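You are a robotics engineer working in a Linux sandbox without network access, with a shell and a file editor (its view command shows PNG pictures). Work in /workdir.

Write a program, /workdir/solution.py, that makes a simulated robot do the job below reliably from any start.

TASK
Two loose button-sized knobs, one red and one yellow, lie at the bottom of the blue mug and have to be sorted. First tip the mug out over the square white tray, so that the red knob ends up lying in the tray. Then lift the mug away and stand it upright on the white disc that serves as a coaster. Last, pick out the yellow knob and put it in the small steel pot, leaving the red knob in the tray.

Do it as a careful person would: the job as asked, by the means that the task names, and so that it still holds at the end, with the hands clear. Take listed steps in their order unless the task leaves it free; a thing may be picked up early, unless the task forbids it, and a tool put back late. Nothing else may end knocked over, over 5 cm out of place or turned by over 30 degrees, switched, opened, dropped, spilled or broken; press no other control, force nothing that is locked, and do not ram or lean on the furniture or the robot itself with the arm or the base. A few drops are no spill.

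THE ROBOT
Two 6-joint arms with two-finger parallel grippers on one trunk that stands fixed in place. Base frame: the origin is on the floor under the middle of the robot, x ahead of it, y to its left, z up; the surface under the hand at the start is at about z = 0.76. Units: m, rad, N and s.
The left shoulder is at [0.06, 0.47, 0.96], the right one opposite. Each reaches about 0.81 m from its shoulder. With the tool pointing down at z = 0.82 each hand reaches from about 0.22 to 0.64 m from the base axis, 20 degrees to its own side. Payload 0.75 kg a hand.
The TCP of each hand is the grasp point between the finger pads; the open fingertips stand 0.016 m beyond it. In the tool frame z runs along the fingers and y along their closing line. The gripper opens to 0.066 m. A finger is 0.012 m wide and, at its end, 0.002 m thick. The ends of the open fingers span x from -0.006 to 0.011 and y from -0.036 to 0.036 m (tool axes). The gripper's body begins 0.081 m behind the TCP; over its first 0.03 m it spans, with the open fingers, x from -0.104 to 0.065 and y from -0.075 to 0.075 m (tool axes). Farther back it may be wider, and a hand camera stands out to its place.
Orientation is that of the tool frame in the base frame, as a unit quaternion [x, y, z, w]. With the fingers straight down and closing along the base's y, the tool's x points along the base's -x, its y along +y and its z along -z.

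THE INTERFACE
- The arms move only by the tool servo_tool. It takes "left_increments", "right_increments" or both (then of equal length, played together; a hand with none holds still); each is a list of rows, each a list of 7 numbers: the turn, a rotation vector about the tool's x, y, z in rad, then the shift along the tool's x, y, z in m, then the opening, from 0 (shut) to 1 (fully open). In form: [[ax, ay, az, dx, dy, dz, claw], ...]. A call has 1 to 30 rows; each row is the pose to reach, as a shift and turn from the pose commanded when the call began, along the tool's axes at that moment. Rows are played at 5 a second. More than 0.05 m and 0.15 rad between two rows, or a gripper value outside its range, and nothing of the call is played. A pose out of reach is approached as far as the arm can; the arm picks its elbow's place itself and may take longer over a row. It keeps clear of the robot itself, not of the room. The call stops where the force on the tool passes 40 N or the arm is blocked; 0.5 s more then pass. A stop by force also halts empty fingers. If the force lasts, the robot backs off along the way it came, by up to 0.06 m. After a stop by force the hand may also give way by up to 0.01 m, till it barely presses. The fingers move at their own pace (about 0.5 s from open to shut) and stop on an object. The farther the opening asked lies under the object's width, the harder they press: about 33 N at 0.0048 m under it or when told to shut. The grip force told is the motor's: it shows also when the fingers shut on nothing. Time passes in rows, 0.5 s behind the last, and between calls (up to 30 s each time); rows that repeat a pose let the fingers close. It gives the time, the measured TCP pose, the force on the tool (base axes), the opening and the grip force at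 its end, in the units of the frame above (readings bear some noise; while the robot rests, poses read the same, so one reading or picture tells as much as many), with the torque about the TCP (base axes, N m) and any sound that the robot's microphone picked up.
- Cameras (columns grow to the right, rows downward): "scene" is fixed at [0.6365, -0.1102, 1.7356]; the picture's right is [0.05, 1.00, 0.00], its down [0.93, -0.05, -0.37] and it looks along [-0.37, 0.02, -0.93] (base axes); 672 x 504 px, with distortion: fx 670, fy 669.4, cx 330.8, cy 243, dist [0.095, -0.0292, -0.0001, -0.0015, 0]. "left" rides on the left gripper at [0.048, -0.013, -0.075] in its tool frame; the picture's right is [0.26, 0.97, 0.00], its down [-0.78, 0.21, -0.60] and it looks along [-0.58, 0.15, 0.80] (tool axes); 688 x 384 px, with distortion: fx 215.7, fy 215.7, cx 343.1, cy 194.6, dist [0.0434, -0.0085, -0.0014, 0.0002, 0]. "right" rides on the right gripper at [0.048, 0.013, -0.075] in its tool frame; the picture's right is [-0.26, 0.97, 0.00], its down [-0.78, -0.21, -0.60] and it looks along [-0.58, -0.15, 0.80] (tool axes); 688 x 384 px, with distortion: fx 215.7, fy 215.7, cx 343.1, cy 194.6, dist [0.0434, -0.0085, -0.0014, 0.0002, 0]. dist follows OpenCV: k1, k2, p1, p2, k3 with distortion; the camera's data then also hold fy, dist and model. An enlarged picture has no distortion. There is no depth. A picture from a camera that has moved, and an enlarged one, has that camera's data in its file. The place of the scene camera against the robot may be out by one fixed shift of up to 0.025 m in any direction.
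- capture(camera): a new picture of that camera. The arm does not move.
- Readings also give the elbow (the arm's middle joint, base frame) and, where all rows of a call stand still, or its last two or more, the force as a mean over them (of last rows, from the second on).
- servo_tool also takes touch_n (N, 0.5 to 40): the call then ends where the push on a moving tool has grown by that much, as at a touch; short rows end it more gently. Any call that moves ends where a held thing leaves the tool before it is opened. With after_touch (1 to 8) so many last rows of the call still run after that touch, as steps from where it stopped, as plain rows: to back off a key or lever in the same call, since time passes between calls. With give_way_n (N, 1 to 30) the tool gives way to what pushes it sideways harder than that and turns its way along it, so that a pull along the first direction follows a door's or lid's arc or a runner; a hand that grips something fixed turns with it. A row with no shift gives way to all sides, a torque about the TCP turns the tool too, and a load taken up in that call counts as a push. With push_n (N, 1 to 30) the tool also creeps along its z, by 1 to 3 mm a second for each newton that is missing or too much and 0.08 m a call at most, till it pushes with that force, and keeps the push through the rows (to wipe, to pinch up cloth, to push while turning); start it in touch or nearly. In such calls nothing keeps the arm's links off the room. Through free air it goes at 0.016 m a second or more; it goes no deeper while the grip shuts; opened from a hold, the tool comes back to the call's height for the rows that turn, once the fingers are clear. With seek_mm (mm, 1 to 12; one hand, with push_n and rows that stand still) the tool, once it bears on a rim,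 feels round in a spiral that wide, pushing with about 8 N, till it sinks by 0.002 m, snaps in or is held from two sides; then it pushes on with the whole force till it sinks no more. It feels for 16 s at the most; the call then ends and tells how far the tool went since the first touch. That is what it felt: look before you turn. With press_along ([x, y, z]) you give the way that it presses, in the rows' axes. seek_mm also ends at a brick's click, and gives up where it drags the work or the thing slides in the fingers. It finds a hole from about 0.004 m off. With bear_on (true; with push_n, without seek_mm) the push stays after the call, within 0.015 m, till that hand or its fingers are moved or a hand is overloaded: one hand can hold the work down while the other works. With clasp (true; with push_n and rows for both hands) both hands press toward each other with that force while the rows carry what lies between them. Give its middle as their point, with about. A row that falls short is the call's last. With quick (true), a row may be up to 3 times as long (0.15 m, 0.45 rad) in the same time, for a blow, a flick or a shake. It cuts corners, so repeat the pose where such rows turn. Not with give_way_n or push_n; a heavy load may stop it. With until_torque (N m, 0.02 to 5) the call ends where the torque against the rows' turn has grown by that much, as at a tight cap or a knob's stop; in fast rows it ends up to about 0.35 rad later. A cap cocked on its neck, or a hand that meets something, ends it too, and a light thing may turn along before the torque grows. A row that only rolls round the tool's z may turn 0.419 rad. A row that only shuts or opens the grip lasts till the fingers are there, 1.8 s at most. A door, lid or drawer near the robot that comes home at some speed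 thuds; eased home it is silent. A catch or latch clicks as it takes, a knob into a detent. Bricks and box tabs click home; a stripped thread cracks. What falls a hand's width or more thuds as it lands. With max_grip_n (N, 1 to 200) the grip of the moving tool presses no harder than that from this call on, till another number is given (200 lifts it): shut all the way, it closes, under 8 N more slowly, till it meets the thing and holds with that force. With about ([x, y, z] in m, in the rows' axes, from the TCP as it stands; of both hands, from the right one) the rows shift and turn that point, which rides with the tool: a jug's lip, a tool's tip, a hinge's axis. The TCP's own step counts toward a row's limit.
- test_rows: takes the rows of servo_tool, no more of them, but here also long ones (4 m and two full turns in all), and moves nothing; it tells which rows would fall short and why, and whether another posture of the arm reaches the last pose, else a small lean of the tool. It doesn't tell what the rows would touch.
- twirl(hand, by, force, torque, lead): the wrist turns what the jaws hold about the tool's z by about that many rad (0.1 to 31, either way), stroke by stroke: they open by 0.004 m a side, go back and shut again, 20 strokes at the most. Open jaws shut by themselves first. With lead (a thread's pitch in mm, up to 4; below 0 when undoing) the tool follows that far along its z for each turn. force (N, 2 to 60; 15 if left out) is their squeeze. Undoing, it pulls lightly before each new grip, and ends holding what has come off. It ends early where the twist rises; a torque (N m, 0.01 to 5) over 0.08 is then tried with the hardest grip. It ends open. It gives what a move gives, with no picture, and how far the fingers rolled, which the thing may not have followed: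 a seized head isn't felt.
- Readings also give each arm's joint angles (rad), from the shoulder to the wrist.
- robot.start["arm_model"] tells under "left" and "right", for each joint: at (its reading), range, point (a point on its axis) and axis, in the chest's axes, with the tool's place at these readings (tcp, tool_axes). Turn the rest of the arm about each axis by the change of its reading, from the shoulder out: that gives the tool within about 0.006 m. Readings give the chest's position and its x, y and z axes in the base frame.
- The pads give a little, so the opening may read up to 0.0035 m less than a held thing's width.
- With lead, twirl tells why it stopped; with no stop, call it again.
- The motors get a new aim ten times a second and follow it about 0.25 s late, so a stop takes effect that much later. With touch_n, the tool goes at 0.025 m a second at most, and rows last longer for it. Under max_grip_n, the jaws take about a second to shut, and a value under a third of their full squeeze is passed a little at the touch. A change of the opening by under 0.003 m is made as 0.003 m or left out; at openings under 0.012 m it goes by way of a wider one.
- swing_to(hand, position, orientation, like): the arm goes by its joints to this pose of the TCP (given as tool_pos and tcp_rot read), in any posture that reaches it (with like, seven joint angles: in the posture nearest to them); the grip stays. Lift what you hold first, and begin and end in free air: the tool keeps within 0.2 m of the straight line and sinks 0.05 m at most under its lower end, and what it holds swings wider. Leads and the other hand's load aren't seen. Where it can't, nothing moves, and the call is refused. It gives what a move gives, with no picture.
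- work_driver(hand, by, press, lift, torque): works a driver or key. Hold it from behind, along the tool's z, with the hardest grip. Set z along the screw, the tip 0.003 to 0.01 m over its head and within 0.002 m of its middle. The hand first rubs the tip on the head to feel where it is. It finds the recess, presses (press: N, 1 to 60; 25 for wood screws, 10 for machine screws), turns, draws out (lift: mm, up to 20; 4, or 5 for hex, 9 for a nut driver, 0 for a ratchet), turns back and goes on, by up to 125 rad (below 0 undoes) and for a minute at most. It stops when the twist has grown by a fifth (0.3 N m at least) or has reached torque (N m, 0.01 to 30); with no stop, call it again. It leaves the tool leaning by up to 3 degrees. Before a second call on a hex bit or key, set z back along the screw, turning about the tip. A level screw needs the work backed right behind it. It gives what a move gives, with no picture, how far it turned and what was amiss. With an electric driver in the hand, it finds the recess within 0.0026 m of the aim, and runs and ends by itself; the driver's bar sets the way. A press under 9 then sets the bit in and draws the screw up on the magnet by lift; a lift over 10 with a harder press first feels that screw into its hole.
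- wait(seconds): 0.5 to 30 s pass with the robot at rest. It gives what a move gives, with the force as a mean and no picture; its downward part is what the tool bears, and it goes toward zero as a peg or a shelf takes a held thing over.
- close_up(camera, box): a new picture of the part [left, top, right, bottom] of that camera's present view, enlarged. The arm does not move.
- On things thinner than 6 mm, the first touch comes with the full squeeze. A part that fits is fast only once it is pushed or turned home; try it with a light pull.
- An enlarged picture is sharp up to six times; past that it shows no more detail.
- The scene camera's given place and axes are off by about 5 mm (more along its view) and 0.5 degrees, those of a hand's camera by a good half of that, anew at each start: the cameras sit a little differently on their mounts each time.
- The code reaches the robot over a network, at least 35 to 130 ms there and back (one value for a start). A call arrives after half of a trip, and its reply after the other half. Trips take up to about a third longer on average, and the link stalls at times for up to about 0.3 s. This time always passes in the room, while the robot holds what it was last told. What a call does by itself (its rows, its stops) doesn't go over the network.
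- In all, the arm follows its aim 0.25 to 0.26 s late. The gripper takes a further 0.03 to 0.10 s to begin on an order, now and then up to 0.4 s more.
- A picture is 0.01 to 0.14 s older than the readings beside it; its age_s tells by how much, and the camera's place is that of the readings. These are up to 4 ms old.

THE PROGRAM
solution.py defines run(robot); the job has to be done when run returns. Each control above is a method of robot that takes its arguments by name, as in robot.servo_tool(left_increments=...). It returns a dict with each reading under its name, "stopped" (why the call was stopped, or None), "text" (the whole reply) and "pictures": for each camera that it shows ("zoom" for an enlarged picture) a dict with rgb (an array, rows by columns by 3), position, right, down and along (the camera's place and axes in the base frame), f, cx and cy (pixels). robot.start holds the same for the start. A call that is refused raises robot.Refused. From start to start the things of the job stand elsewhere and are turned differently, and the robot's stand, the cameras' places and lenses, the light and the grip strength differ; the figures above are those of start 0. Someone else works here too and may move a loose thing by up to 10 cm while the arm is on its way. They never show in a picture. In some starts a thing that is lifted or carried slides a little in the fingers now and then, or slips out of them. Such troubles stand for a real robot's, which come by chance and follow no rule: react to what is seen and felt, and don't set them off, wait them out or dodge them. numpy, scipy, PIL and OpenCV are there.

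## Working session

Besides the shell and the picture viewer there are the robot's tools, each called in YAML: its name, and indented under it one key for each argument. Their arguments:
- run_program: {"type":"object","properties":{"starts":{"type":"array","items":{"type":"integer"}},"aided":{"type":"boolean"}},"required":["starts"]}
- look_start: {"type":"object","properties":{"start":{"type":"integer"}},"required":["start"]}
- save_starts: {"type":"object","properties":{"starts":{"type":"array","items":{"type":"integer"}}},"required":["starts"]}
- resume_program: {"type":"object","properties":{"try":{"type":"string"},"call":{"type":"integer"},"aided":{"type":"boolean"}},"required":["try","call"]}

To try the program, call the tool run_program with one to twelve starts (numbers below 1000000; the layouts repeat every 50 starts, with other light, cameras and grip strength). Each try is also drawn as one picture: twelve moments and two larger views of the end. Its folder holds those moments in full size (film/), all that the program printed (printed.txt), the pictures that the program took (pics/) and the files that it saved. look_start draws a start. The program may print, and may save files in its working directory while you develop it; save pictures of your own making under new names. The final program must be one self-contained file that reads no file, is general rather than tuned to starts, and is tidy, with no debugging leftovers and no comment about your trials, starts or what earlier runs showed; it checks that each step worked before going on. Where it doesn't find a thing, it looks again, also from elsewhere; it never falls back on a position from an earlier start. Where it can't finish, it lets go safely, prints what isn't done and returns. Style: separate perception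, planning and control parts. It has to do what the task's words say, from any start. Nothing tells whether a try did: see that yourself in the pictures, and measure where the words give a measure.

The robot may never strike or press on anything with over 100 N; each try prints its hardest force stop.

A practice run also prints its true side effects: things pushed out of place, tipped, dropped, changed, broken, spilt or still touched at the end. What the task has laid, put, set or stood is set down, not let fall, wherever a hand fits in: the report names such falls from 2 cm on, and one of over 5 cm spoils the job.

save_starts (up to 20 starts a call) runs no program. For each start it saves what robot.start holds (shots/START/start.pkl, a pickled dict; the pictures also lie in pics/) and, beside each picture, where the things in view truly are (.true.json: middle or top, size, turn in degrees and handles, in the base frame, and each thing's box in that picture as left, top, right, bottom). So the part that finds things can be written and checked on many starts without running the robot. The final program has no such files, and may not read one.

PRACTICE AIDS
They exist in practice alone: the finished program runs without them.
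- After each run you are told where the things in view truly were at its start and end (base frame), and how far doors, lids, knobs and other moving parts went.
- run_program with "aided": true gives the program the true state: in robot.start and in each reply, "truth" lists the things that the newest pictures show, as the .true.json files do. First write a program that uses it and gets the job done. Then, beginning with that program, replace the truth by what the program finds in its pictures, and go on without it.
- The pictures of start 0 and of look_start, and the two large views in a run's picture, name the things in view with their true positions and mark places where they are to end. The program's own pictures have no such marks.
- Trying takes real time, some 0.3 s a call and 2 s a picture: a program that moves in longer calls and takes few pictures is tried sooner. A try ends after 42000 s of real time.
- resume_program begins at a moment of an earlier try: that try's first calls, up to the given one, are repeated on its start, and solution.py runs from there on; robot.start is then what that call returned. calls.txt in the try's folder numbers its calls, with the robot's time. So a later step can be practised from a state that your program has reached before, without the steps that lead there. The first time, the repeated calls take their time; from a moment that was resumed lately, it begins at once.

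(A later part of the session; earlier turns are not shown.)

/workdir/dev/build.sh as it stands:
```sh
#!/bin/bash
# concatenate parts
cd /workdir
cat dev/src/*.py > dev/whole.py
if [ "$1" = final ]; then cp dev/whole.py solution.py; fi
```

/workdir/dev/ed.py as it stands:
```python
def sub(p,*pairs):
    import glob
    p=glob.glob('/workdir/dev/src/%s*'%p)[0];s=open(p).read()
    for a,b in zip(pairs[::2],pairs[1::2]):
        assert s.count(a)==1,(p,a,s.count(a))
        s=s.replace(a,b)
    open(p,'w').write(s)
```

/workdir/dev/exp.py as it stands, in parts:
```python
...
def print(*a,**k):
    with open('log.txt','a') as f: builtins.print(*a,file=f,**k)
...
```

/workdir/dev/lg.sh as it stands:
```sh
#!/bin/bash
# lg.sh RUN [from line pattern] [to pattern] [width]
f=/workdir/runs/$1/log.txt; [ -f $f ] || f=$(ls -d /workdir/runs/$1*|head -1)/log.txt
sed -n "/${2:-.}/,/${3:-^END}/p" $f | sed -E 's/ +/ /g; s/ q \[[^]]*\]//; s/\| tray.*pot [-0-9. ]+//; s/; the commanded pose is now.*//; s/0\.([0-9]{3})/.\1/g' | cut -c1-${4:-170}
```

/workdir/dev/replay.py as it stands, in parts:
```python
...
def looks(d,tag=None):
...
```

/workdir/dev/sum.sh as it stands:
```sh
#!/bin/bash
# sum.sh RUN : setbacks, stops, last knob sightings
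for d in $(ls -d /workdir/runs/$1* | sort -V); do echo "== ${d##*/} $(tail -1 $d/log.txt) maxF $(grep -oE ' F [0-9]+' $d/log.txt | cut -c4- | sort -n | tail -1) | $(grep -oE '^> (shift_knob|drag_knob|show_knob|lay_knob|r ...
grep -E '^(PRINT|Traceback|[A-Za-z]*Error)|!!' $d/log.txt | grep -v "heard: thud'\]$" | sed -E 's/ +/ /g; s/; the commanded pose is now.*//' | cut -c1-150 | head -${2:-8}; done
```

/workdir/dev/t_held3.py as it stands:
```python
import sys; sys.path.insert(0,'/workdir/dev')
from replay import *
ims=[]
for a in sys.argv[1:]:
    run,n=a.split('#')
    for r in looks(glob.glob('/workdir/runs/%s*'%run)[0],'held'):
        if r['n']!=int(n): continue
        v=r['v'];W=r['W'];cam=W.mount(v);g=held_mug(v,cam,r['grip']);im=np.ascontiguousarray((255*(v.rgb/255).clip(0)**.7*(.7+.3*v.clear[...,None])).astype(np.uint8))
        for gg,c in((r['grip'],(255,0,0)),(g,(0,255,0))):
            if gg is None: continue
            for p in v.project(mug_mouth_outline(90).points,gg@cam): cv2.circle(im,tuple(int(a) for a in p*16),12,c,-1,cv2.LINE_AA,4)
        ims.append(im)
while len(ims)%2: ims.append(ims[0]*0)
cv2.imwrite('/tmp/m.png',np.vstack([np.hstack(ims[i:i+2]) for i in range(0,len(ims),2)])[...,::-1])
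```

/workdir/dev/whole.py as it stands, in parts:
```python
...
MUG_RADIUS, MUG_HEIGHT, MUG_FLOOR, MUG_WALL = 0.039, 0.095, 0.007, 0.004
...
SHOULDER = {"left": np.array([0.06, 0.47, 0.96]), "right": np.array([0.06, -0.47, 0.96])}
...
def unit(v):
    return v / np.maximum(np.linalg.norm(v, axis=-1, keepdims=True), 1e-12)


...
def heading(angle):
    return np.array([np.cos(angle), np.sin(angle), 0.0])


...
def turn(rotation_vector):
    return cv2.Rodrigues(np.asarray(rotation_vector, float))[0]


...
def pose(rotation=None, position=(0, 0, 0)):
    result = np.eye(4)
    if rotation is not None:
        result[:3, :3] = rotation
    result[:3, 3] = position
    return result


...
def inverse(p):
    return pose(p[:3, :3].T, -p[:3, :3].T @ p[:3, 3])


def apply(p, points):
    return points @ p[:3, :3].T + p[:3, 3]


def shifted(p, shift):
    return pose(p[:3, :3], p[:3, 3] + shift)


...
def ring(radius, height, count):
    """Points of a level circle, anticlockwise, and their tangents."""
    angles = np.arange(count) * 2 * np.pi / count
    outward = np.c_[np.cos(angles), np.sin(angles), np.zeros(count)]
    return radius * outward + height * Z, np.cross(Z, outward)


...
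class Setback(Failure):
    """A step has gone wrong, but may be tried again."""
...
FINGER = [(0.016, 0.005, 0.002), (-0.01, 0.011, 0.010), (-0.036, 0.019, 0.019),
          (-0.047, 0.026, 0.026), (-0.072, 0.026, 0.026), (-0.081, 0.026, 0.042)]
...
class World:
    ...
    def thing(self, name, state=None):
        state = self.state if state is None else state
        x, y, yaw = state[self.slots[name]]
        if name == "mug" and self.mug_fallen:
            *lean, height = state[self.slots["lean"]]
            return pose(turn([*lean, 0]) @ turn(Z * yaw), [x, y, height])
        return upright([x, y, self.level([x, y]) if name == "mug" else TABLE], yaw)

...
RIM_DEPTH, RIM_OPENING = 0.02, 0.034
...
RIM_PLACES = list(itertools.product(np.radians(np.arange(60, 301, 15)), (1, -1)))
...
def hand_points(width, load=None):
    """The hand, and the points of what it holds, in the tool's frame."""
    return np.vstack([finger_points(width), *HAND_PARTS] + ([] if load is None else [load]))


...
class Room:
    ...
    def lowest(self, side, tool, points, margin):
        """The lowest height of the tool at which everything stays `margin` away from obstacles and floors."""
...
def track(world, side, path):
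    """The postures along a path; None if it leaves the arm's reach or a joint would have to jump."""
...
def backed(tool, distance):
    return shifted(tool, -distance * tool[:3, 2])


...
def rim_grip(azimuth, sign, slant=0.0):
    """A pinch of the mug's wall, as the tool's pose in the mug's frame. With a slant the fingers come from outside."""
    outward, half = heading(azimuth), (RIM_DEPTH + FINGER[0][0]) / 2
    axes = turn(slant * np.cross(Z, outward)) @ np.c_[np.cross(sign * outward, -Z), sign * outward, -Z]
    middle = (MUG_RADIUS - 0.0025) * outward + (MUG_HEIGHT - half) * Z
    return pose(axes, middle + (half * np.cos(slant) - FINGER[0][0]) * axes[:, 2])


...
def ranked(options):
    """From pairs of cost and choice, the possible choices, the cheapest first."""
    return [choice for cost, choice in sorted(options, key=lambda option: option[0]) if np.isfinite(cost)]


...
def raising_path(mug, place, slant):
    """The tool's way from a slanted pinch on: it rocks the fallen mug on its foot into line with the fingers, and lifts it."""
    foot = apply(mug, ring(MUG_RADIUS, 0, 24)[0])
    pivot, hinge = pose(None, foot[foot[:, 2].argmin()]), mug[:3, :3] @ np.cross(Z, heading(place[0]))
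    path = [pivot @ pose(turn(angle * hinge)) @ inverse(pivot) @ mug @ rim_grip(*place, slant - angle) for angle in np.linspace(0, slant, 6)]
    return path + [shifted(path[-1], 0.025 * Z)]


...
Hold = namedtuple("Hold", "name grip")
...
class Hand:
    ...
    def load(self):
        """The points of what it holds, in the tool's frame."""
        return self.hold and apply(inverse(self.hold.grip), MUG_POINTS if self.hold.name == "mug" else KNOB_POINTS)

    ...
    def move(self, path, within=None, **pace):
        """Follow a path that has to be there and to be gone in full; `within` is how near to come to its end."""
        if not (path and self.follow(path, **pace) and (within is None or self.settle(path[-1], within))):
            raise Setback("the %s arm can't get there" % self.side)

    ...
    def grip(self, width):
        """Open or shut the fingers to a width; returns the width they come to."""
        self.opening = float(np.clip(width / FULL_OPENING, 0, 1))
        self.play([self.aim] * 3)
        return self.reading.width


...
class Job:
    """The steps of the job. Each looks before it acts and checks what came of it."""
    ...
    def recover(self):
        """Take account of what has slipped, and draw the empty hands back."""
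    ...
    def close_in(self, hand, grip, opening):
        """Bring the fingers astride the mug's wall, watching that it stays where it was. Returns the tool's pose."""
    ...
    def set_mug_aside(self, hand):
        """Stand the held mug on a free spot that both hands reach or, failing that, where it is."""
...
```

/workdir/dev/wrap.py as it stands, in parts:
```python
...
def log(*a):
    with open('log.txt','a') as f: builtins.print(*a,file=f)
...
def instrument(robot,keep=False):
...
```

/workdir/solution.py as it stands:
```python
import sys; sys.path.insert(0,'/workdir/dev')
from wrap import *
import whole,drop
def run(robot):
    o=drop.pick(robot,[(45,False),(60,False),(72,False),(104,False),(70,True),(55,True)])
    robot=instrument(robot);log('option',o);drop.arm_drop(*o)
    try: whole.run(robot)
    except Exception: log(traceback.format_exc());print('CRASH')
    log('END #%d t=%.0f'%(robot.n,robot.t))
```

```bash
cd /workdir; cat > /tmp/e4.py <<'EOF'
import sys; sys.path.insert(0,'/workdir/dev')
from ed import sub
import glob,re
p=glob.glob('/workdir/dev/src/c_*')[0];s=open(p).read()
a=s.index('def raising_path');b=s.index('def plan_swivels')
s=s[:a]+'''def rim_span(slant):
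    """How much wider the fingers have to stand to take the mug's wall at a slant."""
    return (RIM_DEPTH + FINGER[0][0]) * np.sin(slant)


def raising_steps(mug, place, slant):
    """The tool's poses and openings that rock the fallen mug on its foot, from a slanted pinch into line with the fingers."""
    foot = apply(mug, ring(MUG_RADIUS, 0, 24)[0])
    pivot, hinge = pose(None, foot[foot[:, 2].argmin()]), mug[:3, :3] @ np.cross(Z, heading(place[0]))
    return [(pivot @ pose(turn((slant - rest) * hinge)) @ inverse(pivot) @ mug @ rim_grip(*place, rest), 2 * MUG_WALL + rim_span(rest))
            for rest in np.arange(slant, -0.01, -SLANT_STEP)]


def plan_raisings(room):
    """Ways to take the fallen mug by the upper part of its rim, the best first: the side, the place and the slant."""
    mug, options = room.world.thing("mug"), []
    for side, place, slant in itertools.product(SHOULDER, RIM_PLACES, np.arange(7) * SLANT_STEP):
        uppermost = heading(place[0]) @ unit(mug[2, :3] * [1, 1, 0])
        if uppermost > 0.6:
            path, points = [tool for tool, _ in raising_steps(mug, place, slant)], hand_points(RIM_OPENING + rim_span(slant))
            approach = backed(path[0], 0.075)
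            joints = track(room.world, side, [approach, *path, shifted(path[-1], 0.03 * Z)])
            if joints and all(room.lowest(side, tool, points, 0.008) < tool[2, 3] for tool in (approach, path[0])):
                options.append(((slant / 0.5) ** 2 + 6 * (1 - uppermost) + max(map(strain, joints)), (side, place, slant)))
    return ranked(options)


'''+s[b:]
open(p,'w').write(s)
sub('c_','Raising = namedtuple("Raising", "side place slant opening")\n','','RIM_DEPTH, RIM_OPENING = 0.02, 0.034','RIM_DEPTH, RIM_OPENING, SLANT_STEP = 0.02, 0.034, 0.16')
sub('e_',
'''        tool = self.close_in(hand, grip, RIM_OPENING)
        if not 0.002 < hand.grip(0) < 0.009:
            hand.grip(RIM_OPENING)
            raise Setback("the fingers missed the mug's wall")
        self.take_up_mug(hand, grip)
        hand.move([backed(tool, 0.03)], step=0.008)

    def take_up_mug(self, hand, grip):
        self.world.known.discard("mug")
        self.world.mug_handled = True
        hand.hold = Hold("mug", grip)
''','''        self.lift_mug(hand, self.close_in(hand, grip, RIM_OPENING), grip)

    def lift_mug(self, hand, tool, grip):
        self.world.mug_handled = True
        if not 0.002 < hand.grip(0) < 0.009:
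            hand.grip(RIM_OPENING)
            raise Setback("the fingers missed the mug's wall")
        self.world.known.discard("mug")
        hand.hold = Hold("mug", grip)
        hand.move([shifted(tool, 0.03 * Z)], step=0.008)
''',
'''        side, place, slant, opening = options[0]
''','''        side, place, slant = options[0]
''',
'''        self.close_in(hand, rim_grip(*place, slant), opening)
        path = raising_path(self.world.thing("mug"), place, slant)
        self.take_up_mug(hand, rim_grip(*place))
        hand.grip(0)
        hand.move(path, step=0.006)
        self.set_mug_aside(hand)
''','''        self.close_in(hand, rim_grip(*place, slant), RIM_OPENING + rim_span(slant))
        for tool, width in raising_steps(self.world.thing("mug"), place, slant):
            hand.move([tool], step=0.006)
            hand.grip(width)
        self.lift_mug(hand, tool, rim_grip(*place))
        self.set_mug_aside(hand)
''')
EOF
python3 /tmp/e4.py; dev/build.sh; dev/lg.sh 024_start56 'look #13[5-9]' 'PRINT #151' 200 | head -40 | sed -E 's/mug [-0-9. ]+° \| mug [^|]*//'
```

```text
 look #135 right [] -> tray | knob .359 -.071 .772 t180 y-8 | knob .447 .035 .773 t97 y-157
 knobs #136 right -> [ .363 -.075 .772] t180 y0 | knob .359 -.071 .772 t180 y-8 | knob .447 .035 .773 t97 y-157
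 look #137 left [] -> disc,mug,pot,tray,turn | knob .359 -.071 .772 t180 y-8 | knob .447 .035 .773 t97 y-157
 knobs #138 left -> [ .362 -.074 .772] t180 y-3 | knob .359 -.071 .772 t180 y-8 | knob .447 .035 .773 t97 y-157
 look #139 scene [] -> disc,mug,pot,tray,turn | knob .359 -.071 .772 t180 y-8 | knob .447 .035 .773 t97 y-157
 knobs #140 scene -> [ .364 -.074 .772] t180 y0 [.451 .031 .772] t96 y30 | knob .359 -.071 .772 t180 y-8 | knob .447 .035 .773 t97 y-157
> inspect #140 t=240.3
 l follow #141 at [.451 .031 .884] err [-0.3 -0. 2.1] 0.3° w 65.5 F 28
 look #142 left [] -> tray | knob .359 -.071 .772 t180 y-8 | knob .447 .035 .773 t97 y-157
 knobs #143 left -> [.449 .029 .772] t180 y19 | knob .359 -.071 .772 t180 y-8 | knob .447 .035 .773 t97 y-157
> pot_knob #143 t=247.7
> take_knob #143 t=247.7 left
> hover #143 t=247.7 left
 l follow #144 at [.449 .026 .827] err [-2. -1.2 0.6] 0.2° w 27.7 F 9
 l settle x5 #149 at [.449 .026 .827] err [ 1.1 -0.6 3.9] 0.4° w 27.7 F 5
 look #150 left [] -> tray | knob .359 -.071 .772 t180 y-8 | knob .447 .035 .773 t97 y-157
 knobs #151 left -> [.451 0.03 .771] t0 y8 | knob .359 -.071 .772 t180 y-8 | knob .447 .035 .773 t97 y-157
PRINT #151 t=257 Trying again: the knob can't be pinched.
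```

run_program:
  starts: [52,53,59,60,61,62,63,64]
  aided: true

```text
start 52: the program ran to its end; ended at 299 s after 187 calls; force stops 0; side effects: none; picture: runs/025_start52/film.png
truly, at the start (base frame, m): mug middle [0.338, -0.292, 0.807], turned 69.0 degrees; badge tub middle [0.37, -0.09, 0.775], turned -90.0 degrees; spare knob middle [0.328, -0.319, 0.775], turned 69.0 degrees; badge tub top [0.37, -0.09, 0.763], turned -90.0 degrees; blank disc middle [0.43, 0.12, 0.761], turned -90.0 degrees; spare knob middle [0.336, -0.299, 0.775], turned 69.0 degrees; cleaning pot middle [0.331, 0.274, 0.803], turned 168.0 degrees; mixer sixth channel fader middle [0.554, -0.335, 0.829], slid to 0.0 (shut 0.0, open 0.066); mixer main fader middle [0.62, -0.418, 0.829], slid to 0.066 (shut 0.0, open 0.066); drum machine first step key middle [0.529, -0.546, 0.808], slid to -0.0 (shut 0.0, open 0.003); cassette recorder stop key middle [0.53, 0.043, 0.819], slid to -0.0 (shut 0.0, open 0.003); mixer fourth channel fader middle [0.554, -0.227, 0.829], slid to 0.0 (shut 0.0, open 0.066); cassette recorder forward key middle [0.53, 0.074, 0.819], slid to -0.0 (shut 0.0, open 0.003); cassette recorder rewind key middle [0.53, 0.105, 0.819], slid to -0.0 (shut 0.0, open 0.003); cassette recorder play key middle [0.53, 0.136, 0.819], slid to -0.0 (shut 0.0, open 0.003); drum machine second step key middle [0.529, -0.582, 0.808], slid to -0.0 (shut 0.0, open 0.003)
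truly, at the end (base frame, m): mug middle [0.436, 0.132, 0.809], turned 71.0 degrees; badge tub middle [0.371, -0.092, 0.775], turned -90.0 degrees; spare knob middle [0.392, 0.014, 0.773], turned -7.0 degrees; badge tub top [0.371, -0.092, 0.763], turned -90.0 degrees; blank disc middle [0.431, 0.119, 0.761], turned -90.0 degrees; spare knob middle [0.311, 0.292, 0.772], turned -32.0 degrees; cleaning pot middle [0.331, 0.274, 0.803], turned 168.0 degrees
truly, parts that move: mixer sixth channel fader slides from 0 (shut) to 66 (open) mm: 0 at the start, 0 to 0 on the way, 0 at the end; mixer main fader slides from 0 (shut) to 66 (open) mm: 66 at the start, 66 to 66 on the way, 66 at the end; drum machine first step key slides from 0 (shut) to 3 (open) mm: -0 at the start, -0 to -0 on the way, -0 at the end; cassette recorder stop key slides from 0 (shut) to 3 (open) mm: -0 at the start, -0 to -0 on the way, -0 at the end; mixer fourth channel fader slides from 0 (shut) to 66 (open) mm: 0 at the start, 0 to 0 on the way, 0 at the end; cassette recorder forward key slides from 0 (shut) to 3 (open) mm: -0 at the start, -0 to -0 on the way, -0 at the end; cassette recorder rewind key slides from 0 (shut) to 3 (open) mm: -0 at the start, -0 to -0 on the way, -0 at the end; cassette recorder play key slides from 0 (shut) to 3 (open) mm: -0 at the start, -0 to -0 on the way, -0 at the end

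start 53: the program ran to its end; ended at 265 s after 175 calls; force stops 0; side effects: none; picture: runs/025_start53/film.png
truly, at the start (base frame, m): mug middle [0.444, -0.315, 0.807], turned 145.0 degrees; badge tub middle [0.355, -0.048, 0.775], turned 87.0 degrees; spare knob middle [0.468, -0.331, 0.775], turned 145.0 degrees; badge tub top [0.355, -0.048, 0.763], turned 87.0 degrees; blank disc middle [0.43, 0.241, 0.761], turned -89.0 degrees; spare knob middle [0.45, -0.319, 0.775], turned 145.0 degrees; cleaning pot middle [0.273, 0.147, 0.803], turned -177.0 degrees; cassette recorder stop key middle [0.53, 0.093, 0.819], slid to -0.0 (shut 0.0, open 0.003); cassette recorder forward key middle [0.53, 0.124, 0.819], slid to -0.0 (shut 0.0, open 0.003); cassette recorder rewind key middle [0.53, 0.155, 0.819], slid to -0.0 (shut 0.0, open 0.003); cassette recorder play key middle [0.53, 0.186, 0.819], slid to -0.0 (shut 0.0, open 0.003); mixer sixth channel fader middle [0.554, -0.285, 0.829], slid to 0.0 (shut 0.0, open 0.066); cassette recorder record key middle [0.53, 0.217, 0.819], slid to -0.0 (shut 0.0, open 0.003); mixer fifth channel fader middle [0.554, -0.231, 0.829], slid to 0.0 (shut 0.0, open 0.066); cassette recorder level knob middle [0.583, 0.099, 0.825], turned to 135.0 degrees (shut 0.0, open 270.0); mixer second channel fader middle [0.554, -0.069, 0.829], slid to 0.0 (shut 0.0, open 0.066)
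truly, at the end (base frame, m): mug middle [0.434, 0.254, 0.809], turned 72.0 degrees; badge tub middle [0.355, -0.048, 0.775], turned 87.0 degrees; spare knob middle [0.357, 0.027, 0.773], turned 57.0 degrees; badge tub top [0.355, -0.048, 0.763], turned 87.0 degrees; blank disc middle [0.43, 0.241, 0.761], turned -89.0 degrees; spare knob middle [0.3, 0.137, 0.772], turned -32.0 degrees; cleaning pot middle [0.272, 0.146, 0.803], turned -177.0 degrees
truly, parts that move: cassette recorder stop key slides from 0 (shut) to 3 (open) mm: -0 at the start, -0 to -0 on the way, -0 at the end; cassette recorder forward key slides from 0 (shut) to 3 (open) mm: -0 at the start, -0 to -0 on the way, -0 at the end; cassette recorder rewind key slides from 0 (shut) to 3 (open) mm: -0 at the start, -0 to -0 on the way, -0 at the end; cassette recorder play key slides from 0 (shut) to 3 (open) mm: -0 at the start, -0 to -0 on the way, -0 at the end; mixer sixth channel fader slides from 0 (shut) to 66 (open) mm: 0 at the start, 0 to 0 on the way, 0 at the end; cassette recorder record key slides from 0 (shut) to 3 (open) mm: -0 at the start, -0 to -0 on the way, -0 at the end; mixer fifth channel fader slides from 0 (shut) to 66 (open) mm: 0 at the start, 0 to 0 on the way, 0 at the end; cassette recorder level knob turns from 0 (shut) to 270 (open) degrees: 135 at the start, 135 to 135 on the way, 135 at the end

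start 59: the program ran to its end; ended at 278 s after 169 calls; force stops 0; side effects: none; picture: runs/025_start59/film.png
truly, at the start (base frame, m): mug middle [0.462, -0.264, 0.807], turned -103.0 degrees; badge tub middle [0.359, -0.031, 0.775], turned -2.0 degrees; spare knob middle [0.468, -0.236, 0.775], turned -103.0 degrees; badge tub top [0.359, -0.031, 0.763], turned -2.0 degrees; blank disc middle [0.43, 0.22, 0.761], turned -90.0 degrees; spare knob middle [0.464, -0.258, 0.775], turned -103.0 degrees; cleaning pot middle [0.306, 0.251, 0.803], turned -156.0 degrees; mixer fourth channel fader middle [0.554, -0.127, 0.829], slid to 0.0 (shut 0.0, open 0.066); mixer fifth channel fader middle [0.554, -0.181, 0.829], slid to 0.0 (shut 0.0, open 0.066); mixer third channel fader middle [0.554, -0.073, 0.829], slid to 0.0 (shut 0.0, open 0.066); mixer sixth channel fader middle [0.554, -0.235, 0.829], slid to 0.0 (shut 0.0, open 0.066); mixer second channel fader middle [0.554, -0.019, 0.829], slid to 0.0 (shut 0.0, open 0.066); mixer first channel fader middle [0.587, 0.035, 0.829], slid to 0.033 (shut 0.0, open 0.066); cassette recorder stop key middle [0.53, 0.143, 0.819], slid to -0.0 (shut 0.0, open 0.003); cassette recorder forward key middle [0.53, 0.174, 0.819], slid to -0.0 (shut 0.0, open 0.003); mixer fourth channel mute switch middle [0.657, -0.127, 0.827], turned to -7.0 degrees (shut -7.0, open 7.0)
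truly, at the end (base frame, m): mug middle [0.428, 0.227, 0.809], turned 104.0 degrees; badge tub middle [0.359, -0.035, 0.775], turned -2.0 degrees; spare knob middle [0.256, 0.023, 0.773], turned -39.0 degrees; badge tub top [0.359, -0.035, 0.763], turned -2.0 degrees; blank disc middle [0.43, 0.218, 0.761], turned -90.0 degrees; spare knob middle [0.306, 0.252, 0.773], turned -174.0 degrees; cleaning pot middle [0.306, 0.251, 0.803], turned -156.0 degrees
truly, parts that move: mixer fourth channel fader slides from 0 (shut) to 66 (open) mm: 0 at the start, 0 to 0 on the way, 0 at the end; mixer fifth channel fader slides from 0 (shut) to 66 (open) mm: 0 at the start, 0 to 0 on the way, 0 at the end; mixer third channel fader slides from 0 (shut) to 66 (open) mm: 0 at the start, 0 to 0 on the way, 0 at the end; mixer sixth channel fader slides from 0 (shut) to 66 (open) mm: 0 at the start, 0 to 0 on the way, 0 at the end; mixer second channel fader slides from 0 (shut) to 66 (open) mm: 0 at the start, 0 to 0 on the way, 0 at the end; mixer first channel fader slides from 0 (shut) to 66 (open) mm: 33 at the start, 33 to 33 on the way, 33 at the end; cassette recorder stop key slides from 0 (shut) to 3 (open) mm: -0 at the start, -0 to -0 on the way, -0 at the end; cassette recorder forward key slides from 0 (shut) to 3 (open) mm: -0 at the start, -0 to -0 on the way, -0 at the end

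start 60: the program ran to its end; ended at 310 s after 186 calls; force stops 0; side effects: none; picture: runs/025_start60/film.png
truly, at the start (base frame, m): mug middle [0.382, -0.313, 0.807], turned 87.0 degrees; badge tub middle [0.356, -0.048, 0.775], turned 83.0 degrees; spare knob middle [0.38, -0.342, 0.775], turned 87.0 degrees; badge tub top [0.356, -0.048, 0.763], turned 83.0 degrees; blank disc middle [0.419, 0.176, 0.761], turned 177.0 degrees; spare knob middle [0.381, -0.32, 0.775], turned 87.0 degrees; cleaning pot middle [0.289, 0.312, 0.803], turned 72.0 degrees; cassette recorder stop key middle [0.53, 0.093, 0.819], slid to -0.0 (shut 0.0, open 0.003); cassette recorder forward key middle [0.53, 0.124, 0.819], slid to -0.0 (shut 0.0, open 0.003); mixer fifth channel fader middle [0.554, -0.231, 0.829], slid to 0.0 (shut 0.0, open 0.066); cassette recorder rewind key middle [0.53, 0.155, 0.819], slid to -0.0 (shut 0.0, open 0.003); mixer second channel fader middle [0.554, -0.069, 0.829], slid to 0.0 (shut 0.0, open 0.066); mixer fourth channel fader middle [0.554, -0.177, 0.829], slid to 0.0 (shut 0.0, open 0.066); mixer sixth channel fader middle [0.554, -0.285, 0.829], slid to 0.0 (shut 0.0, open 0.066); mixer first channel fader middle [0.587, -0.015, 0.829], slid to 0.033 (shut 0.0, open 0.066); cassette recorder play key middle [0.53, 0.186, 0.819], slid to -0.0 (shut 0.0, open 0.003)
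truly, at the end (base frame, m): mug middle [0.418, 0.189, 0.809], turned 88.0 degrees; badge tub middle [0.355, -0.049, 0.775], turned 83.0 degrees; spare knob middle [0.331, 0.05, 0.773], turned -79.0 degrees; badge tub top [0.355, -0.049, 0.763], turned 83.0 degrees; blank disc middle [0.419, 0.176, 0.761], turned 177.0 degrees; spare knob middle [0.305, 0.298, 0.773], turned -132.0 degrees; cleaning pot middle [0.288, 0.312, 0.803], turned 72.0 degrees
truly, parts that move: cassette recorder stop key slides from 0 (shut) to 3 (open) mm: -0 at the start, -0 to -0 on the way, -0 at the end; cassette recorder forward key slides from 0 (shut) to 3 (open) mm: -0 at the start, -0 to -0 on the way, -0 at the end; mixer fifth channel fader slides from 0 (shut) to 66 (open) mm: 0 at the start, 0 to 0 on the way, 0 at the end; cassette recorder rewind key slides from 0 (shut) to 3 (open) mm: -0 at the start, -0 to -0 on the way, -0 at the end; mixer second channel fader slides from 0 (shut) to 66 (open) mm: 0 at the start, 0 to 0 on the way, 0 at the end; mixer fourth channel fader slides from 0 (shut) to 66 (open) mm: 0 at the start, 0 to 0 on the way, 0 at the end; mixer sixth channel fader slides from 0 (shut) to 66 (open) mm: 0 at the start, 0 to 0 on the way, 0 at the end; mixer first channel fader slides from 0 (shut) to 66 (open) mm: 33 at the start, 33 to 33 on the way, 33 at the end

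start 61: the program ran to its end; ended at 283 s after 174 calls; force stops 2, the hardest at 40 N; side effects: none; picture: runs/025_start61/film.png
truly, at the start (base frame, m): mug middle [0.476, -0.367, 0.807], turned 54.0 degrees; badge tub middle [0.42, -0.04, 0.775], turned -90.0 degrees; spare knob middle [0.46, -0.39, 0.775], turned 54.0 degrees; badge tub top [0.42, -0.04, 0.763], turned -90.0 degrees; blank disc middle [0.48, 0.17, 0.761], turned -90.0 degrees; spare knob middle [0.472, -0.372, 0.775], turned 54.0 degrees; cleaning pot middle [0.366, 0.314, 0.803], turned -156.0 degrees; mixer sixth channel fader middle [0.604, -0.285, 0.829], slid to 0.0 (shut 0.0, open 0.066); mixer fifth channel fader middle [0.604, -0.231, 0.829], slid to 0.0 (shut 0.0, open 0.066); mixer fourth channel fader middle [0.604, -0.177, 0.829], slid to 0.0 (shut 0.0, open 0.066); drum machine first step key middle [0.579, -0.496, 0.808], slid to -0.0 (shut 0.0, open 0.003); mixer main fader middle [0.67, -0.368, 0.829], slid to 0.066 (shut 0.0, open 0.066); cassette recorder stop key middle [0.58, 0.093, 0.819], slid to -0.0 (shut 0.0, open 0.003); cassette recorder forward key middle [0.58, 0.124, 0.819], slid to -0.0 (shut 0.0, open 0.003); mixer third channel fader middle [0.604, -0.123, 0.829], slid to 0.0 (shut 0.0, open 0.066); drum machine second step key middle [0.579, -0.532, 0.808], slid to -0.0 (shut 0.0, open 0.003)
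truly, at the end (base frame, m): mug middle [0.489, 0.154, 0.809], turned -63.0 degrees; badge tub middle [0.421, -0.04, 0.775], turned -90.0 degrees; spare knob middle [0.423, 0.066, 0.773], turned -93.0 degrees; badge tub top [0.421, -0.04, 0.763], turned -90.0 degrees; blank disc middle [0.48, 0.168, 0.761], turned -90.0 degrees; spare knob middle [0.345, 0.337, 0.773], turned 168.0 degrees; cleaning pot middle [0.366, 0.314, 0.803], turned -156.0 degrees
truly, parts that move: mixer sixth channel fader slides from 0 (shut) to 66 (open) mm: 0 at the start, 0 to 0 on the way, 0 at the end; mixer fifth channel fader slides from 0 (shut) to 66 (open) mm: 0 at the start, 0 to 0 on the way, 0 at the end; mixer fourth channel fader slides from 0 (shut) to 66 (open) mm: 0 at the start, 0 to 0 on the way, 0 at the end; drum machine first step key slides from 0 (shut) to 3 (open) mm: -0 at the start, -0 to -0 on the way, -0 at the end; mixer main fader slides from 0 (shut) to 66 (open) mm: 66 at the start, 66 to 66 on the way, 66 at the end; cassette recorder stop key slides from 0 (shut) to 3 (open) mm: -0 at the start, -0 to -0 on the way, -0 at the end; cassette recorder forward key slides from 0 (shut) to 3 (open) mm: -0 at the start, -0 to -0 on the way, -0 at the end; mixer third channel fader slides from 0 (shut) to 66 (open) mm: 0 at the start, 0 to 0 on the way, 0 at the end

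start 62: the program ran to its end; ended at 251 s after 165 calls; force stops 0; side effects: none; picture: runs/025_start62/film.png
truly, at the start (base frame, m): mug middle [0.487, -0.237, 0.807], turned -175.0 degrees; badge tub middle [0.39, -0.047, 0.775], turned 174.0 degrees; spare knob middle [0.516, -0.234, 0.775], turned -175.0 degrees; badge tub top [0.39, -0.047, 0.763], turned 174.0 degrees; blank disc middle [0.48, 0.17, 0.761], turned -90.0 degrees; spare knob middle [0.494, -0.236, 0.775], turned -175.0 degrees; cleaning pot middle [0.334, 0.188, 0.803], turned -149.0 degrees; mixer fourth channel fader middle [0.604, -0.177, 0.829], slid to 0.0 (shut 0.0, open 0.066); mixer third channel fader middle [0.604, -0.123, 0.829], slid to 0.0 (shut 0.0, open 0.066); mixer fifth channel fader middle [0.604, -0.231, 0.829], slid to 0.0 (shut 0.0, open 0.066); mixer second channel fader middle [0.604, -0.069, 0.829], slid to 0.0 (shut 0.0, open 0.066); mixer sixth channel fader middle [0.604, -0.285, 0.829], slid to 0.0 (shut 0.0, open 0.066); cassette recorder stop key middle [0.58, 0.093, 0.819], slid to -0.0 (shut 0.0, open 0.003); cassette recorder forward key middle [0.58, 0.124, 0.819], slid to -0.0 (shut 0.0, open 0.003); mixer first channel fader middle [0.637, -0.015, 0.829], slid to 0.033 (shut 0.0, open 0.066); cassette recorder rewind key middle [0.58, 0.155, 0.819], slid to -0.0 (shut 0.0, open 0.003)
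truly, at the end (base frame, m): mug middle [0.479, 0.148, 0.809], turned -107.0 degrees; badge tub middle [0.39, -0.047, 0.775], turned 174.0 degrees; spare knob middle [0.42, -0.038, 0.773], turned -90.0 degrees; badge tub top [0.39, -0.047, 0.763], turned 174.0 degrees; blank disc middle [0.476, 0.167, 0.761], turned -102.0 degrees; spare knob middle [0.314, 0.203, 0.773], turned 12.0 degrees; cleaning pot middle [0.333, 0.188, 0.803], turned -148.0 degrees
truly, parts that move: mixer fourth channel fader slides from 0 (shut) to 66 (open) mm: 0 at the start, 0 to 0 on the way, 0 at the end; mixer third channel fader slides from 0 (shut) to 66 (open) mm: 0 at the start, 0 to 0 on the way, 0 at the end; mixer fifth channel fader slides from 0 (shut) to 66 (open) mm: 0 at the start, 0 to 0 on the way, 0 at the end; mixer second channel fader slides from 0 (shut) to 66 (open) mm: 0 at the start, 0 to 0 on the way, 0 at the end; mixer sixth channel fader slides from 0 (shut) to 66 (open) mm: 0 at the start, 0 to 0 on the way, 0 at the end; cassette recorder stop key slides from 0 (shut) to 3 (open) mm: -0 at the start, -0 to -0 on the way, -0 at the end; cassette recorder forward key slides from 0 (shut) to 3 (open) mm: -0 at the start, -0 to -0 on the way, -0 at the end; mixer first channel fader slides from 0 (shut) to 66 (open) mm: 33 at the start, 33 to 33 on the way, 33 at the end

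start 63: the program ran to its end; ended at 227 s after 151 calls; force stops 0; side effects: none; picture: runs/025_start63/film.png
truly, at the start (base frame, m): mug middle [0.348, -0.168, 0.807], turned 163.0 degrees; badge tub middle [0.37, 0.06, 0.775], turned -90.0 degrees; spare knob middle [0.376, -0.176, 0.775], turned 163.0 degrees; badge tub top [0.37, 0.06, 0.763], turned -90.0 degrees; blank disc middle [0.43, 0.27, 0.761], turned -90.0 degrees; spare knob middle [0.354, -0.17, 0.775], turned 163.0 degrees; cleaning pot middle [0.279, 0.389, 0.803], turned 132.0 degrees; mixer fourth channel fader middle [0.554, -0.077, 0.829], slid to 0.0 (shut 0.0, open 0.066); mixer fifth channel fader middle [0.554, -0.131, 0.829], slid to 0.0 (shut 0.0, open 0.066); mixer third channel fader middle [0.554, -0.023, 0.829], slid to 0.0 (shut 0.0, open 0.066); mixer sixth channel fader middle [0.554, -0.185, 0.829], slid to 0.0 (shut 0.0, open 0.066); mixer second channel fader middle [0.554, 0.031, 0.829], slid to 0.0 (shut 0.0, open 0.066); cassette recorder stop key middle [0.53, 0.193, 0.819], slid to -0.0 (shut 0.0, open 0.003); cassette recorder forward key middle [0.53, 0.224, 0.819], slid to -0.0 (shut 0.0, open 0.003); cassette recorder rewind key middle [0.53, 0.255, 0.819], slid to -0.0 (shut 0.0, open 0.003); mixer first channel fader middle [0.587, 0.085, 0.829], slid to 0.033 (shut 0.0, open 0.066)
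truly, at the end (base frame, m): mug middle [0.433, 0.276, 0.809], turned 109.0 degrees; badge tub middle [0.37, 0.06, 0.775], turned -90.0 degrees; spare knob middle [0.411, 0.098, 0.772], turned -85.0 degrees; badge tub top [0.37, 0.06, 0.763], turned -90.0 degrees; blank disc middle [0.442, 0.263, 0.761], turned -91.0 degrees; spare knob middle [0.264, 0.398, 0.773], turned -127.0 degrees; cleaning pot middle [0.279, 0.389, 0.803], turned 132.0 degrees
truly, parts that move: mixer fourth channel fader slides from 0 (shut) to 66 (open) mm: 0 at the start, 0 to 0 on the way, 0 at the end; mixer fifth channel fader slides from 0 (shut) to 66 (open) mm: 0 at the start, 0 to 0 on the way, 0 at the end; mixer third channel fader slides from 0 (shut) to 66 (open) mm: 0 at the start, 0 to 0 on the way, 0 at the end; mixer sixth channel fader slides from 0 (shut) to 66 (open) mm: 0 at the start, 0 to 0 on the way, 0 at the end; mixer second channel fader slides from 0 (shut) to 66 (open) mm: 0 at the start, 0 to 0 on the way, 0 at the end; cassette recorder stop key slides from 0 (shut) to 3 (open) mm: -0 at the start, -0 to -0 on the way, -0 at the end; cassette recorder forward key slides from 0 (shut) to 3 (open) mm: -0 at the start, -0 to -0 on the way, -0 at the end; cassette recorder rewind key slides from 0 (shut) to 3 (open) mm: -0 at the start, -0 to -0 on the way, -0 at the end

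start 64: the program ran to its end; ended at 188 s after 122 calls; force stops 0; side effects: none; picture: runs/025_start64/film.png
truly, at the start (base frame, m): mug middle [0.4, -0.201, 0.807], turned 40.0 degrees; badge tub middle [0.37, 0.01, 0.775], turned -90.0 degrees; spare knob middle [0.378, -0.219, 0.775], turned 40.0 degrees; badge tub top [0.37, 0.01, 0.763], turned -90.0 degrees; blank disc middle [0.43, 0.22, 0.761], turned -90.0 degrees; spare knob middle [0.394, -0.205, 0.775], turned 40.0 degrees; cleaning pot middle [0.31, 0.201, 0.803], turned -98.0 degrees; cassette recorder stop key middle [0.53, 0.143, 0.819], slid to -0.0 (shut 0.0, open 0.003); cassette recorder forward key middle [0.53, 0.174, 0.819], slid to -0.0 (shut 0.0, open 0.003); cassette recorder rewind key middle [0.53, 0.205, 0.819], slid to -0.0 (shut 0.0, open 0.003); mixer second channel fader middle [0.554, -0.019, 0.829], slid to 0.0 (shut 0.0, open 0.066); cassette recorder play key middle [0.53, 0.236, 0.819], slid to -0.0 (shut 0.0, open 0.003); mixer first channel fader middle [0.587, 0.035, 0.829], slid to 0.033 (shut 0.0, open 0.066); cassette recorder level knob middle [0.583, 0.149, 0.825], turned to 135.0 degrees (shut 0.0, open 270.0); mixer third channel fader middle [0.554, -0.073, 0.829], slid to 0.0 (shut 0.0, open 0.066); cassette recorder record key middle [0.53, 0.267, 0.819], slid to -0.0 (shut 0.0, open 0.003)
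truly, at the end (base frame, m): mug middle [0.424, 0.234, 0.809], turned 118.0 degrees; badge tub middle [0.37, 0.01, 0.775], turned -90.0 degrees; spare knob middle [0.349, -0.082, 0.772], turned -2.0 degrees; badge tub top [0.37, 0.01, 0.763], turned -90.0 degrees; blank disc middle [0.43, 0.22, 0.761], turned -90.0 degrees; spare knob middle [0.314, 0.194, 0.773], turned 47.0 degrees; cleaning pot middle [0.31, 0.199, 0.803], turned -98.0 degrees
truly, parts that move: cassette recorder stop key slides from 0 (shut) to 3 (open) mm: -0 at the start, -0 to -0 on the way, -0 at the end; cassette recorder forward key slides from 0 (shut) to 3 (open) mm: -0 at the start, -0 to -0 on the way, -0 at the end; cassette recorder rewind key slides from 0 (shut) to 3 (open) mm: -0 at the start, -0 to -0 on the way, -0 at the end; mixer second channel fader slides from 0 (shut) to 66 (open) mm: 0 at the start, 0 to 0 on the way, 0 at the end; cassette recorder play key slides from 0 (shut) to 3 (open) mm: -0 at the start, -0 to -0 on the way, -0 at the end; mixer first channel fader slides from 0 (shut) to 66 (open) mm: 33 at the start, 33 to 33 on the way, 33 at the end; cassette recorder level knob turns from 0 (shut) to 270 (open) degrees: 135 at the start, 135 to 135 on the way, 135 at the end; mixer third channel fader slides from 0 (shut) to 66 (open) mm: 0 at the start, 0 to 0 on the way, 0 at the end
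```

```bash
cd /workdir; dev/sum.sh 025 10; grep -H 'option' runs/025*/log.txt | cut -c10-60 | tr '\n' ' '; for d in runs/025*; do echo -n "${d##*_}: "; grep '^   held' $d/log.txt | awk '{printf "%s(%s) ",$2,$4}'; echo; done
```

```text
== 025_start52 END #187 t=298 maxF 33 | raise_mug 
 !! #60 t=97.0 stopped in row 9 (left hand): the held thing left the tool
PRINT #60 t=97 Trying again: the mug slipped from the fingers.
== 025_start53 END #175 t=265 maxF 30 | 
PRINT #59 t=88 Trying again: the mug slipped from the fingers.
== 025_start59 END #169 t=278 maxF 32 | 
PRINT #57 t=90 Trying again: the mug slipped from the fingers.
== 025_start60 END #186 t=310 maxF 30 | raise_mug 
PRINT #65 t=115 Trying again: the mug slipped from the fingers.
== 025_start61 END #174 t=283 maxF 40 | 
PRINT #65 t=124 Trying again: the mug slipped from the fingers.
 !! #86 t=155.7 stopped in row 9 (right hand): the force on the tool passed its limit at 40 N (the readings are from after the stop)
 !! #87 t=156.8 stopped in row 3 (right hand): the force on the tool passed its limit at 40 N (the readings are from after the stop)
== 025_start62 END #165 t=251 maxF 35 | 
PRINT #82 t=143 Trying again: the mug is off the middle of the disc.
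== 025_start63 END #151 t=227 maxF 31 | 
PRINT #82 t=132 Trying again: the mug is off the middle of the disc.
== 025_start64 END #122 t=188 maxF 27 | 
start52/log.txt:option (60, False) start53/log.txt:option (60, False) start59/log.txt:option (45, False) start60/log.txt:option (55, True) start61/log.txt:option (55, True) start62/log.txt:option (104, False) start63/log.txt:option (104, False) start64/log.txt:option (72, False) start52: #25(5.0) #28(|) #51(24.3) #55(24.4) #89(|) #93(17.9) #115(19.9) #119(19.3) #129(19.1) #133(19.6) 
start53: #26(19.6) #30(17.7) #52(15.2) #55(15.2) #78(4.2) #81(3.4) #102(19.4) #105(19.3) #115(19.6) #119(19.2) 
start59: #25(16.7) #28(15.6) #51(24.0) #54(22.9) #78(21.8) #81(20.4) #102(17.2) #105(16.4) #115(15.8) #119(16.2) 
start60: #25(23.0) #29(22.9) #52(19.5) #55(19.3) #95(23.5) #98(21.0) #122(19.0) #126(18.2) 
start61: #25(18.8) #29(17.4) #52(22.1) #56(19.0) #85(21.4) #90(8.7) #114(3.8) #117(3.4) 
start62: #24(17.3) #28(17.3) #51(21.4) #55(21.7) #68(|) #72(18.3) #100(22.8) #104(22.0) 
start63: #26(21.3) #29(20.9) #52(20.7) #55(19.7) #69(24.1) #73(24.9) #98(19.1) #102(19.2) 
start64: #26(20.0) #29(19.8) #50(20.2) #53(19.5) #66(17.0) #70(17.2) 
```

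```bash
cd /workdir; S='s/ \| knob.*//; s/mug [-0-9. ]+° \|/|/'; dev/lg.sh 025_start52 'held #25' 'leave_mug' 200 | sed -E "$S"; echo; dev/lg.sh 025_start52 'close_in #7' 'leave_mug' 200 | sed -E "$S" | grep -v '^>' ; echo; dev/lg.sh 025_start62 'DROP at' 'PRINT #82' 200 | sed -E "$S" | grep -v '^>'
```

```text
 held #25 depth 5.0 turn [ 0.6 -0.7 -5.7] | mug .345 -.297 .823 t1 y61
 r follow #26 at [ .297 -0.07 .883] err [ 1.7 -2.6 -0.2] 0.6° w 3.8 F 19
> confirm #26 t=39.2 tray
 look #27 scene ['tray'] -> disc,pot,tray | mug .335 -.052 .813 t12 y22
> check_hold #27 t=39.2 right
 held #28 None | mug .335 -.052 .813 t12 y22
 r follow #29 at [ .297 -.069 .878] err [ 1.8 -0.3 2. ] 0.5° w 3.5 F 16
 r follow #30 at [ .297 -.069 .863] err [3.3 0.2 7.2] 1.1° w 3.5 F 19
 r follow #31 at [ .297 -.069 .845] err [ 5.7 2.3 21.1] 2.5° w 3.8 F 28
> leave_mug #32 t=44.7 right


 DROP at tilt 104
 DROP: still held
 l follow #61 at [ .424 -0.05 0.9 ] err [ 3.1 -1.6 1.1] 0.7° w 3.6 F 4
 l follow #62 at [ .414 -.046 .926] err [ 1.4 -1.2 1.2] 0.3° w 3.6 F 26
 l follow #66 at [.342 .021 .907] err [ 0.2 -4.3 3.3] 0.7° w 3.6 F 14
 look #67 scene ['disc'] -> disc,pot,tray | mug .288 .039 .879 t11 y158
 held #68 None | mug .288 .040 .879 t11 y158
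 l follow #69 at [.479 .207 .864] err [ 0.7 -2. -0.5] 0.7° w 3.6 F 20
 look #70 scene ['disc'] -> pot,tray | mug .474 .151 .835 t12 y-94
 look #71 left ['disc'] -> | mug .474 .151 .835 t12 y-94
 held #72 depth 18.3 turn [ 0.3 -1.7 5.5] | mug .474 .151 .835 t12 y-94
 l follow #73 at [.478 .206 .863] err [ 1.1 -0.1 -2. ] 0.5° w 3.6 F 25
 l follow #74 at [.479 .206 .848] err [-0.4 -0.9 -1.1] 0.6° w 3.6 F 3
 l follow #75 at [.479 .206 0.83 ] err [ 3.6 -3.8 14.2] 1.4° w 3.6 F 18
 grip .034 -> .0336
 l follow #78 at [.479 .203 0.91 ] err [-2. -1.3 -2.2] 0.8° w 33.6 F 8
 l follow #79 at [.455 .182 1.018] err [ 0.5 1.3 -2. ] 0.7° w 65.6 F 9
 look #80 left ['mug'] -> disc,mug,tray,turn | mug .463 .145 .809 t0 y-103
 look #81 left ['disc'] -> mug,tray,turn | mug .463 .145 .809 t0 y-103
 look #82 scene ['disc'] -> mug,pot,tray,turn | mug .463 .145 .809 t0 y-103
PRINT #82 t=143 Trying again: the mug is off the middle of the disc.
```

```bash
cd /workdir; python3 dev/t_held3.py 025_start52#25 025_start52#28 025_start52#89 025_start62#68
```

```text
(no output)
```

View /tmp/m.png

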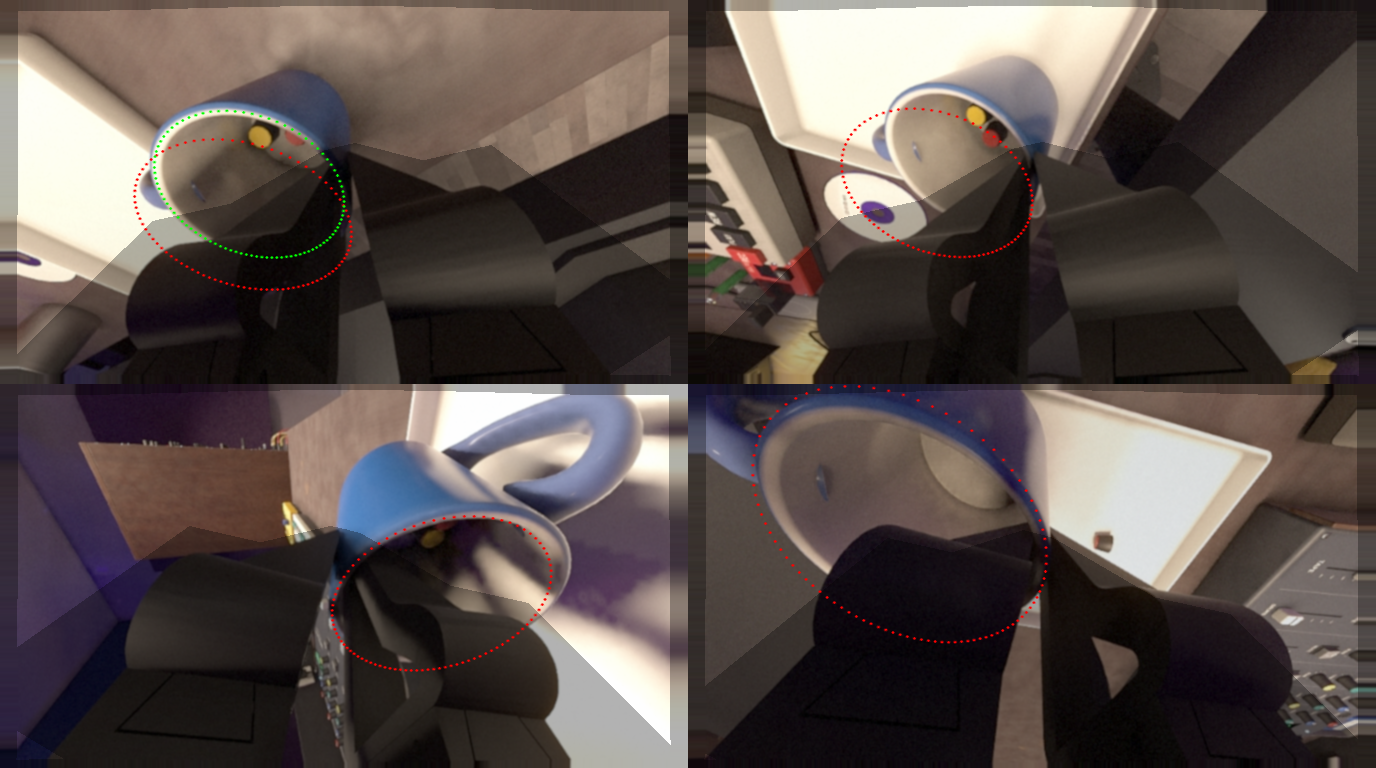

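```bash
cd /workdir; S='s/ \| knob.*//; s/mug [-0-9. ]+° \|/|/'; dev/lg.sh 025_start61 'held #85' 'leave_mug' 200 | sed -E "$S" | grep -v '^>'; cat > dev/drv_res.py <<'EOF'
import sys; sys.path.insert(0,'/workdir/dev')
from wrap import *
import whole,json
from replay import looks
def run(robot):
    c=json.load(open('/workdir/dev/res.json'));old=grip=None
    for r in looks('/workdir/runs/'+c['run']):
        if r['n']<=c['n']: old=r['W'];grip=r.get('grip',grip)
    robot=instrument(robot);init=whole.Job.__init__
    def jinit(job,rb):
        init(job,rb);vars(job.world).update(vars(old));job.to_do=job.to_do[c['step']:];job.mug_tipped=c.get('tipped',True);job.world.mug_handled=True
        if c.get('hold'): job.hands[c['hold']].hold=Hold('mug',grip);job.hands[c['hold']].opening=0.0
        job.recover()
    whole.Job.__init__=jinit
    try: whole.run(robot)
    except Exception: log(traceback.format_exc());print('CRASH')
    log('END #%d t=%.0f'%(robot.n,robot.t))
EOF
echo '{"run":"023_start52","n":52,"step":1,"hold":"left"}' > dev/res.json; cp dev/drv_res.py solution.py; sed -n 50,54p runs/023_start52/calls.txt | cut -c1-100
```

```text
 held #85 depth 21.4 turn [ 0. -1.3 2.1] | mug .490 -.063 .845 t1 y-113
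 !! #86 t=155.7 stopped in row 9 (right hand): the force on the tool passed its limit at 40 N (the readings are from after the stop)
 !! #87 t=156.8 stopped in row 3 (right hand): the force on the tool passed its limit at 40 N (the readings are from after the stop)
 r follow #88 at [ .369 -.026 .867] err [5.3 0.7 6.1] 1.2° w 3.5 F 30
 look #89 scene ['tray'] -> disc,pot,tray | mug .385 .002 .835 t3 y-28
 held #90 depth 8.7 turn [-0.4 -2.1 -0.8] | mug .385 .002 .835 t3 y-28
 r follow #91 at [ .368 -.026 .874] err [4.2 0.8 3.5] 0.7° w 3.5 F 31
 r settle x2 #93 at [ .368 -.026 .874] err [0.2 0.5 0.5] 0.2° w 3.5 F 30
 r follow #94 at [ .369 -.026 .859] err [-1.5 0.8 -1.1] 0.3° w 3.5 F 5
 r follow #95 at [ 0.37 -.026 .841] err [-0.4 1.7 5.5] 0.8° w 3.5 F 11
50 74.0 s capture
51 81.8 s servo_tool
52 86.2 s servo_tool
53 88.1 s servo_tool
54 93.3 s servo_tool
```

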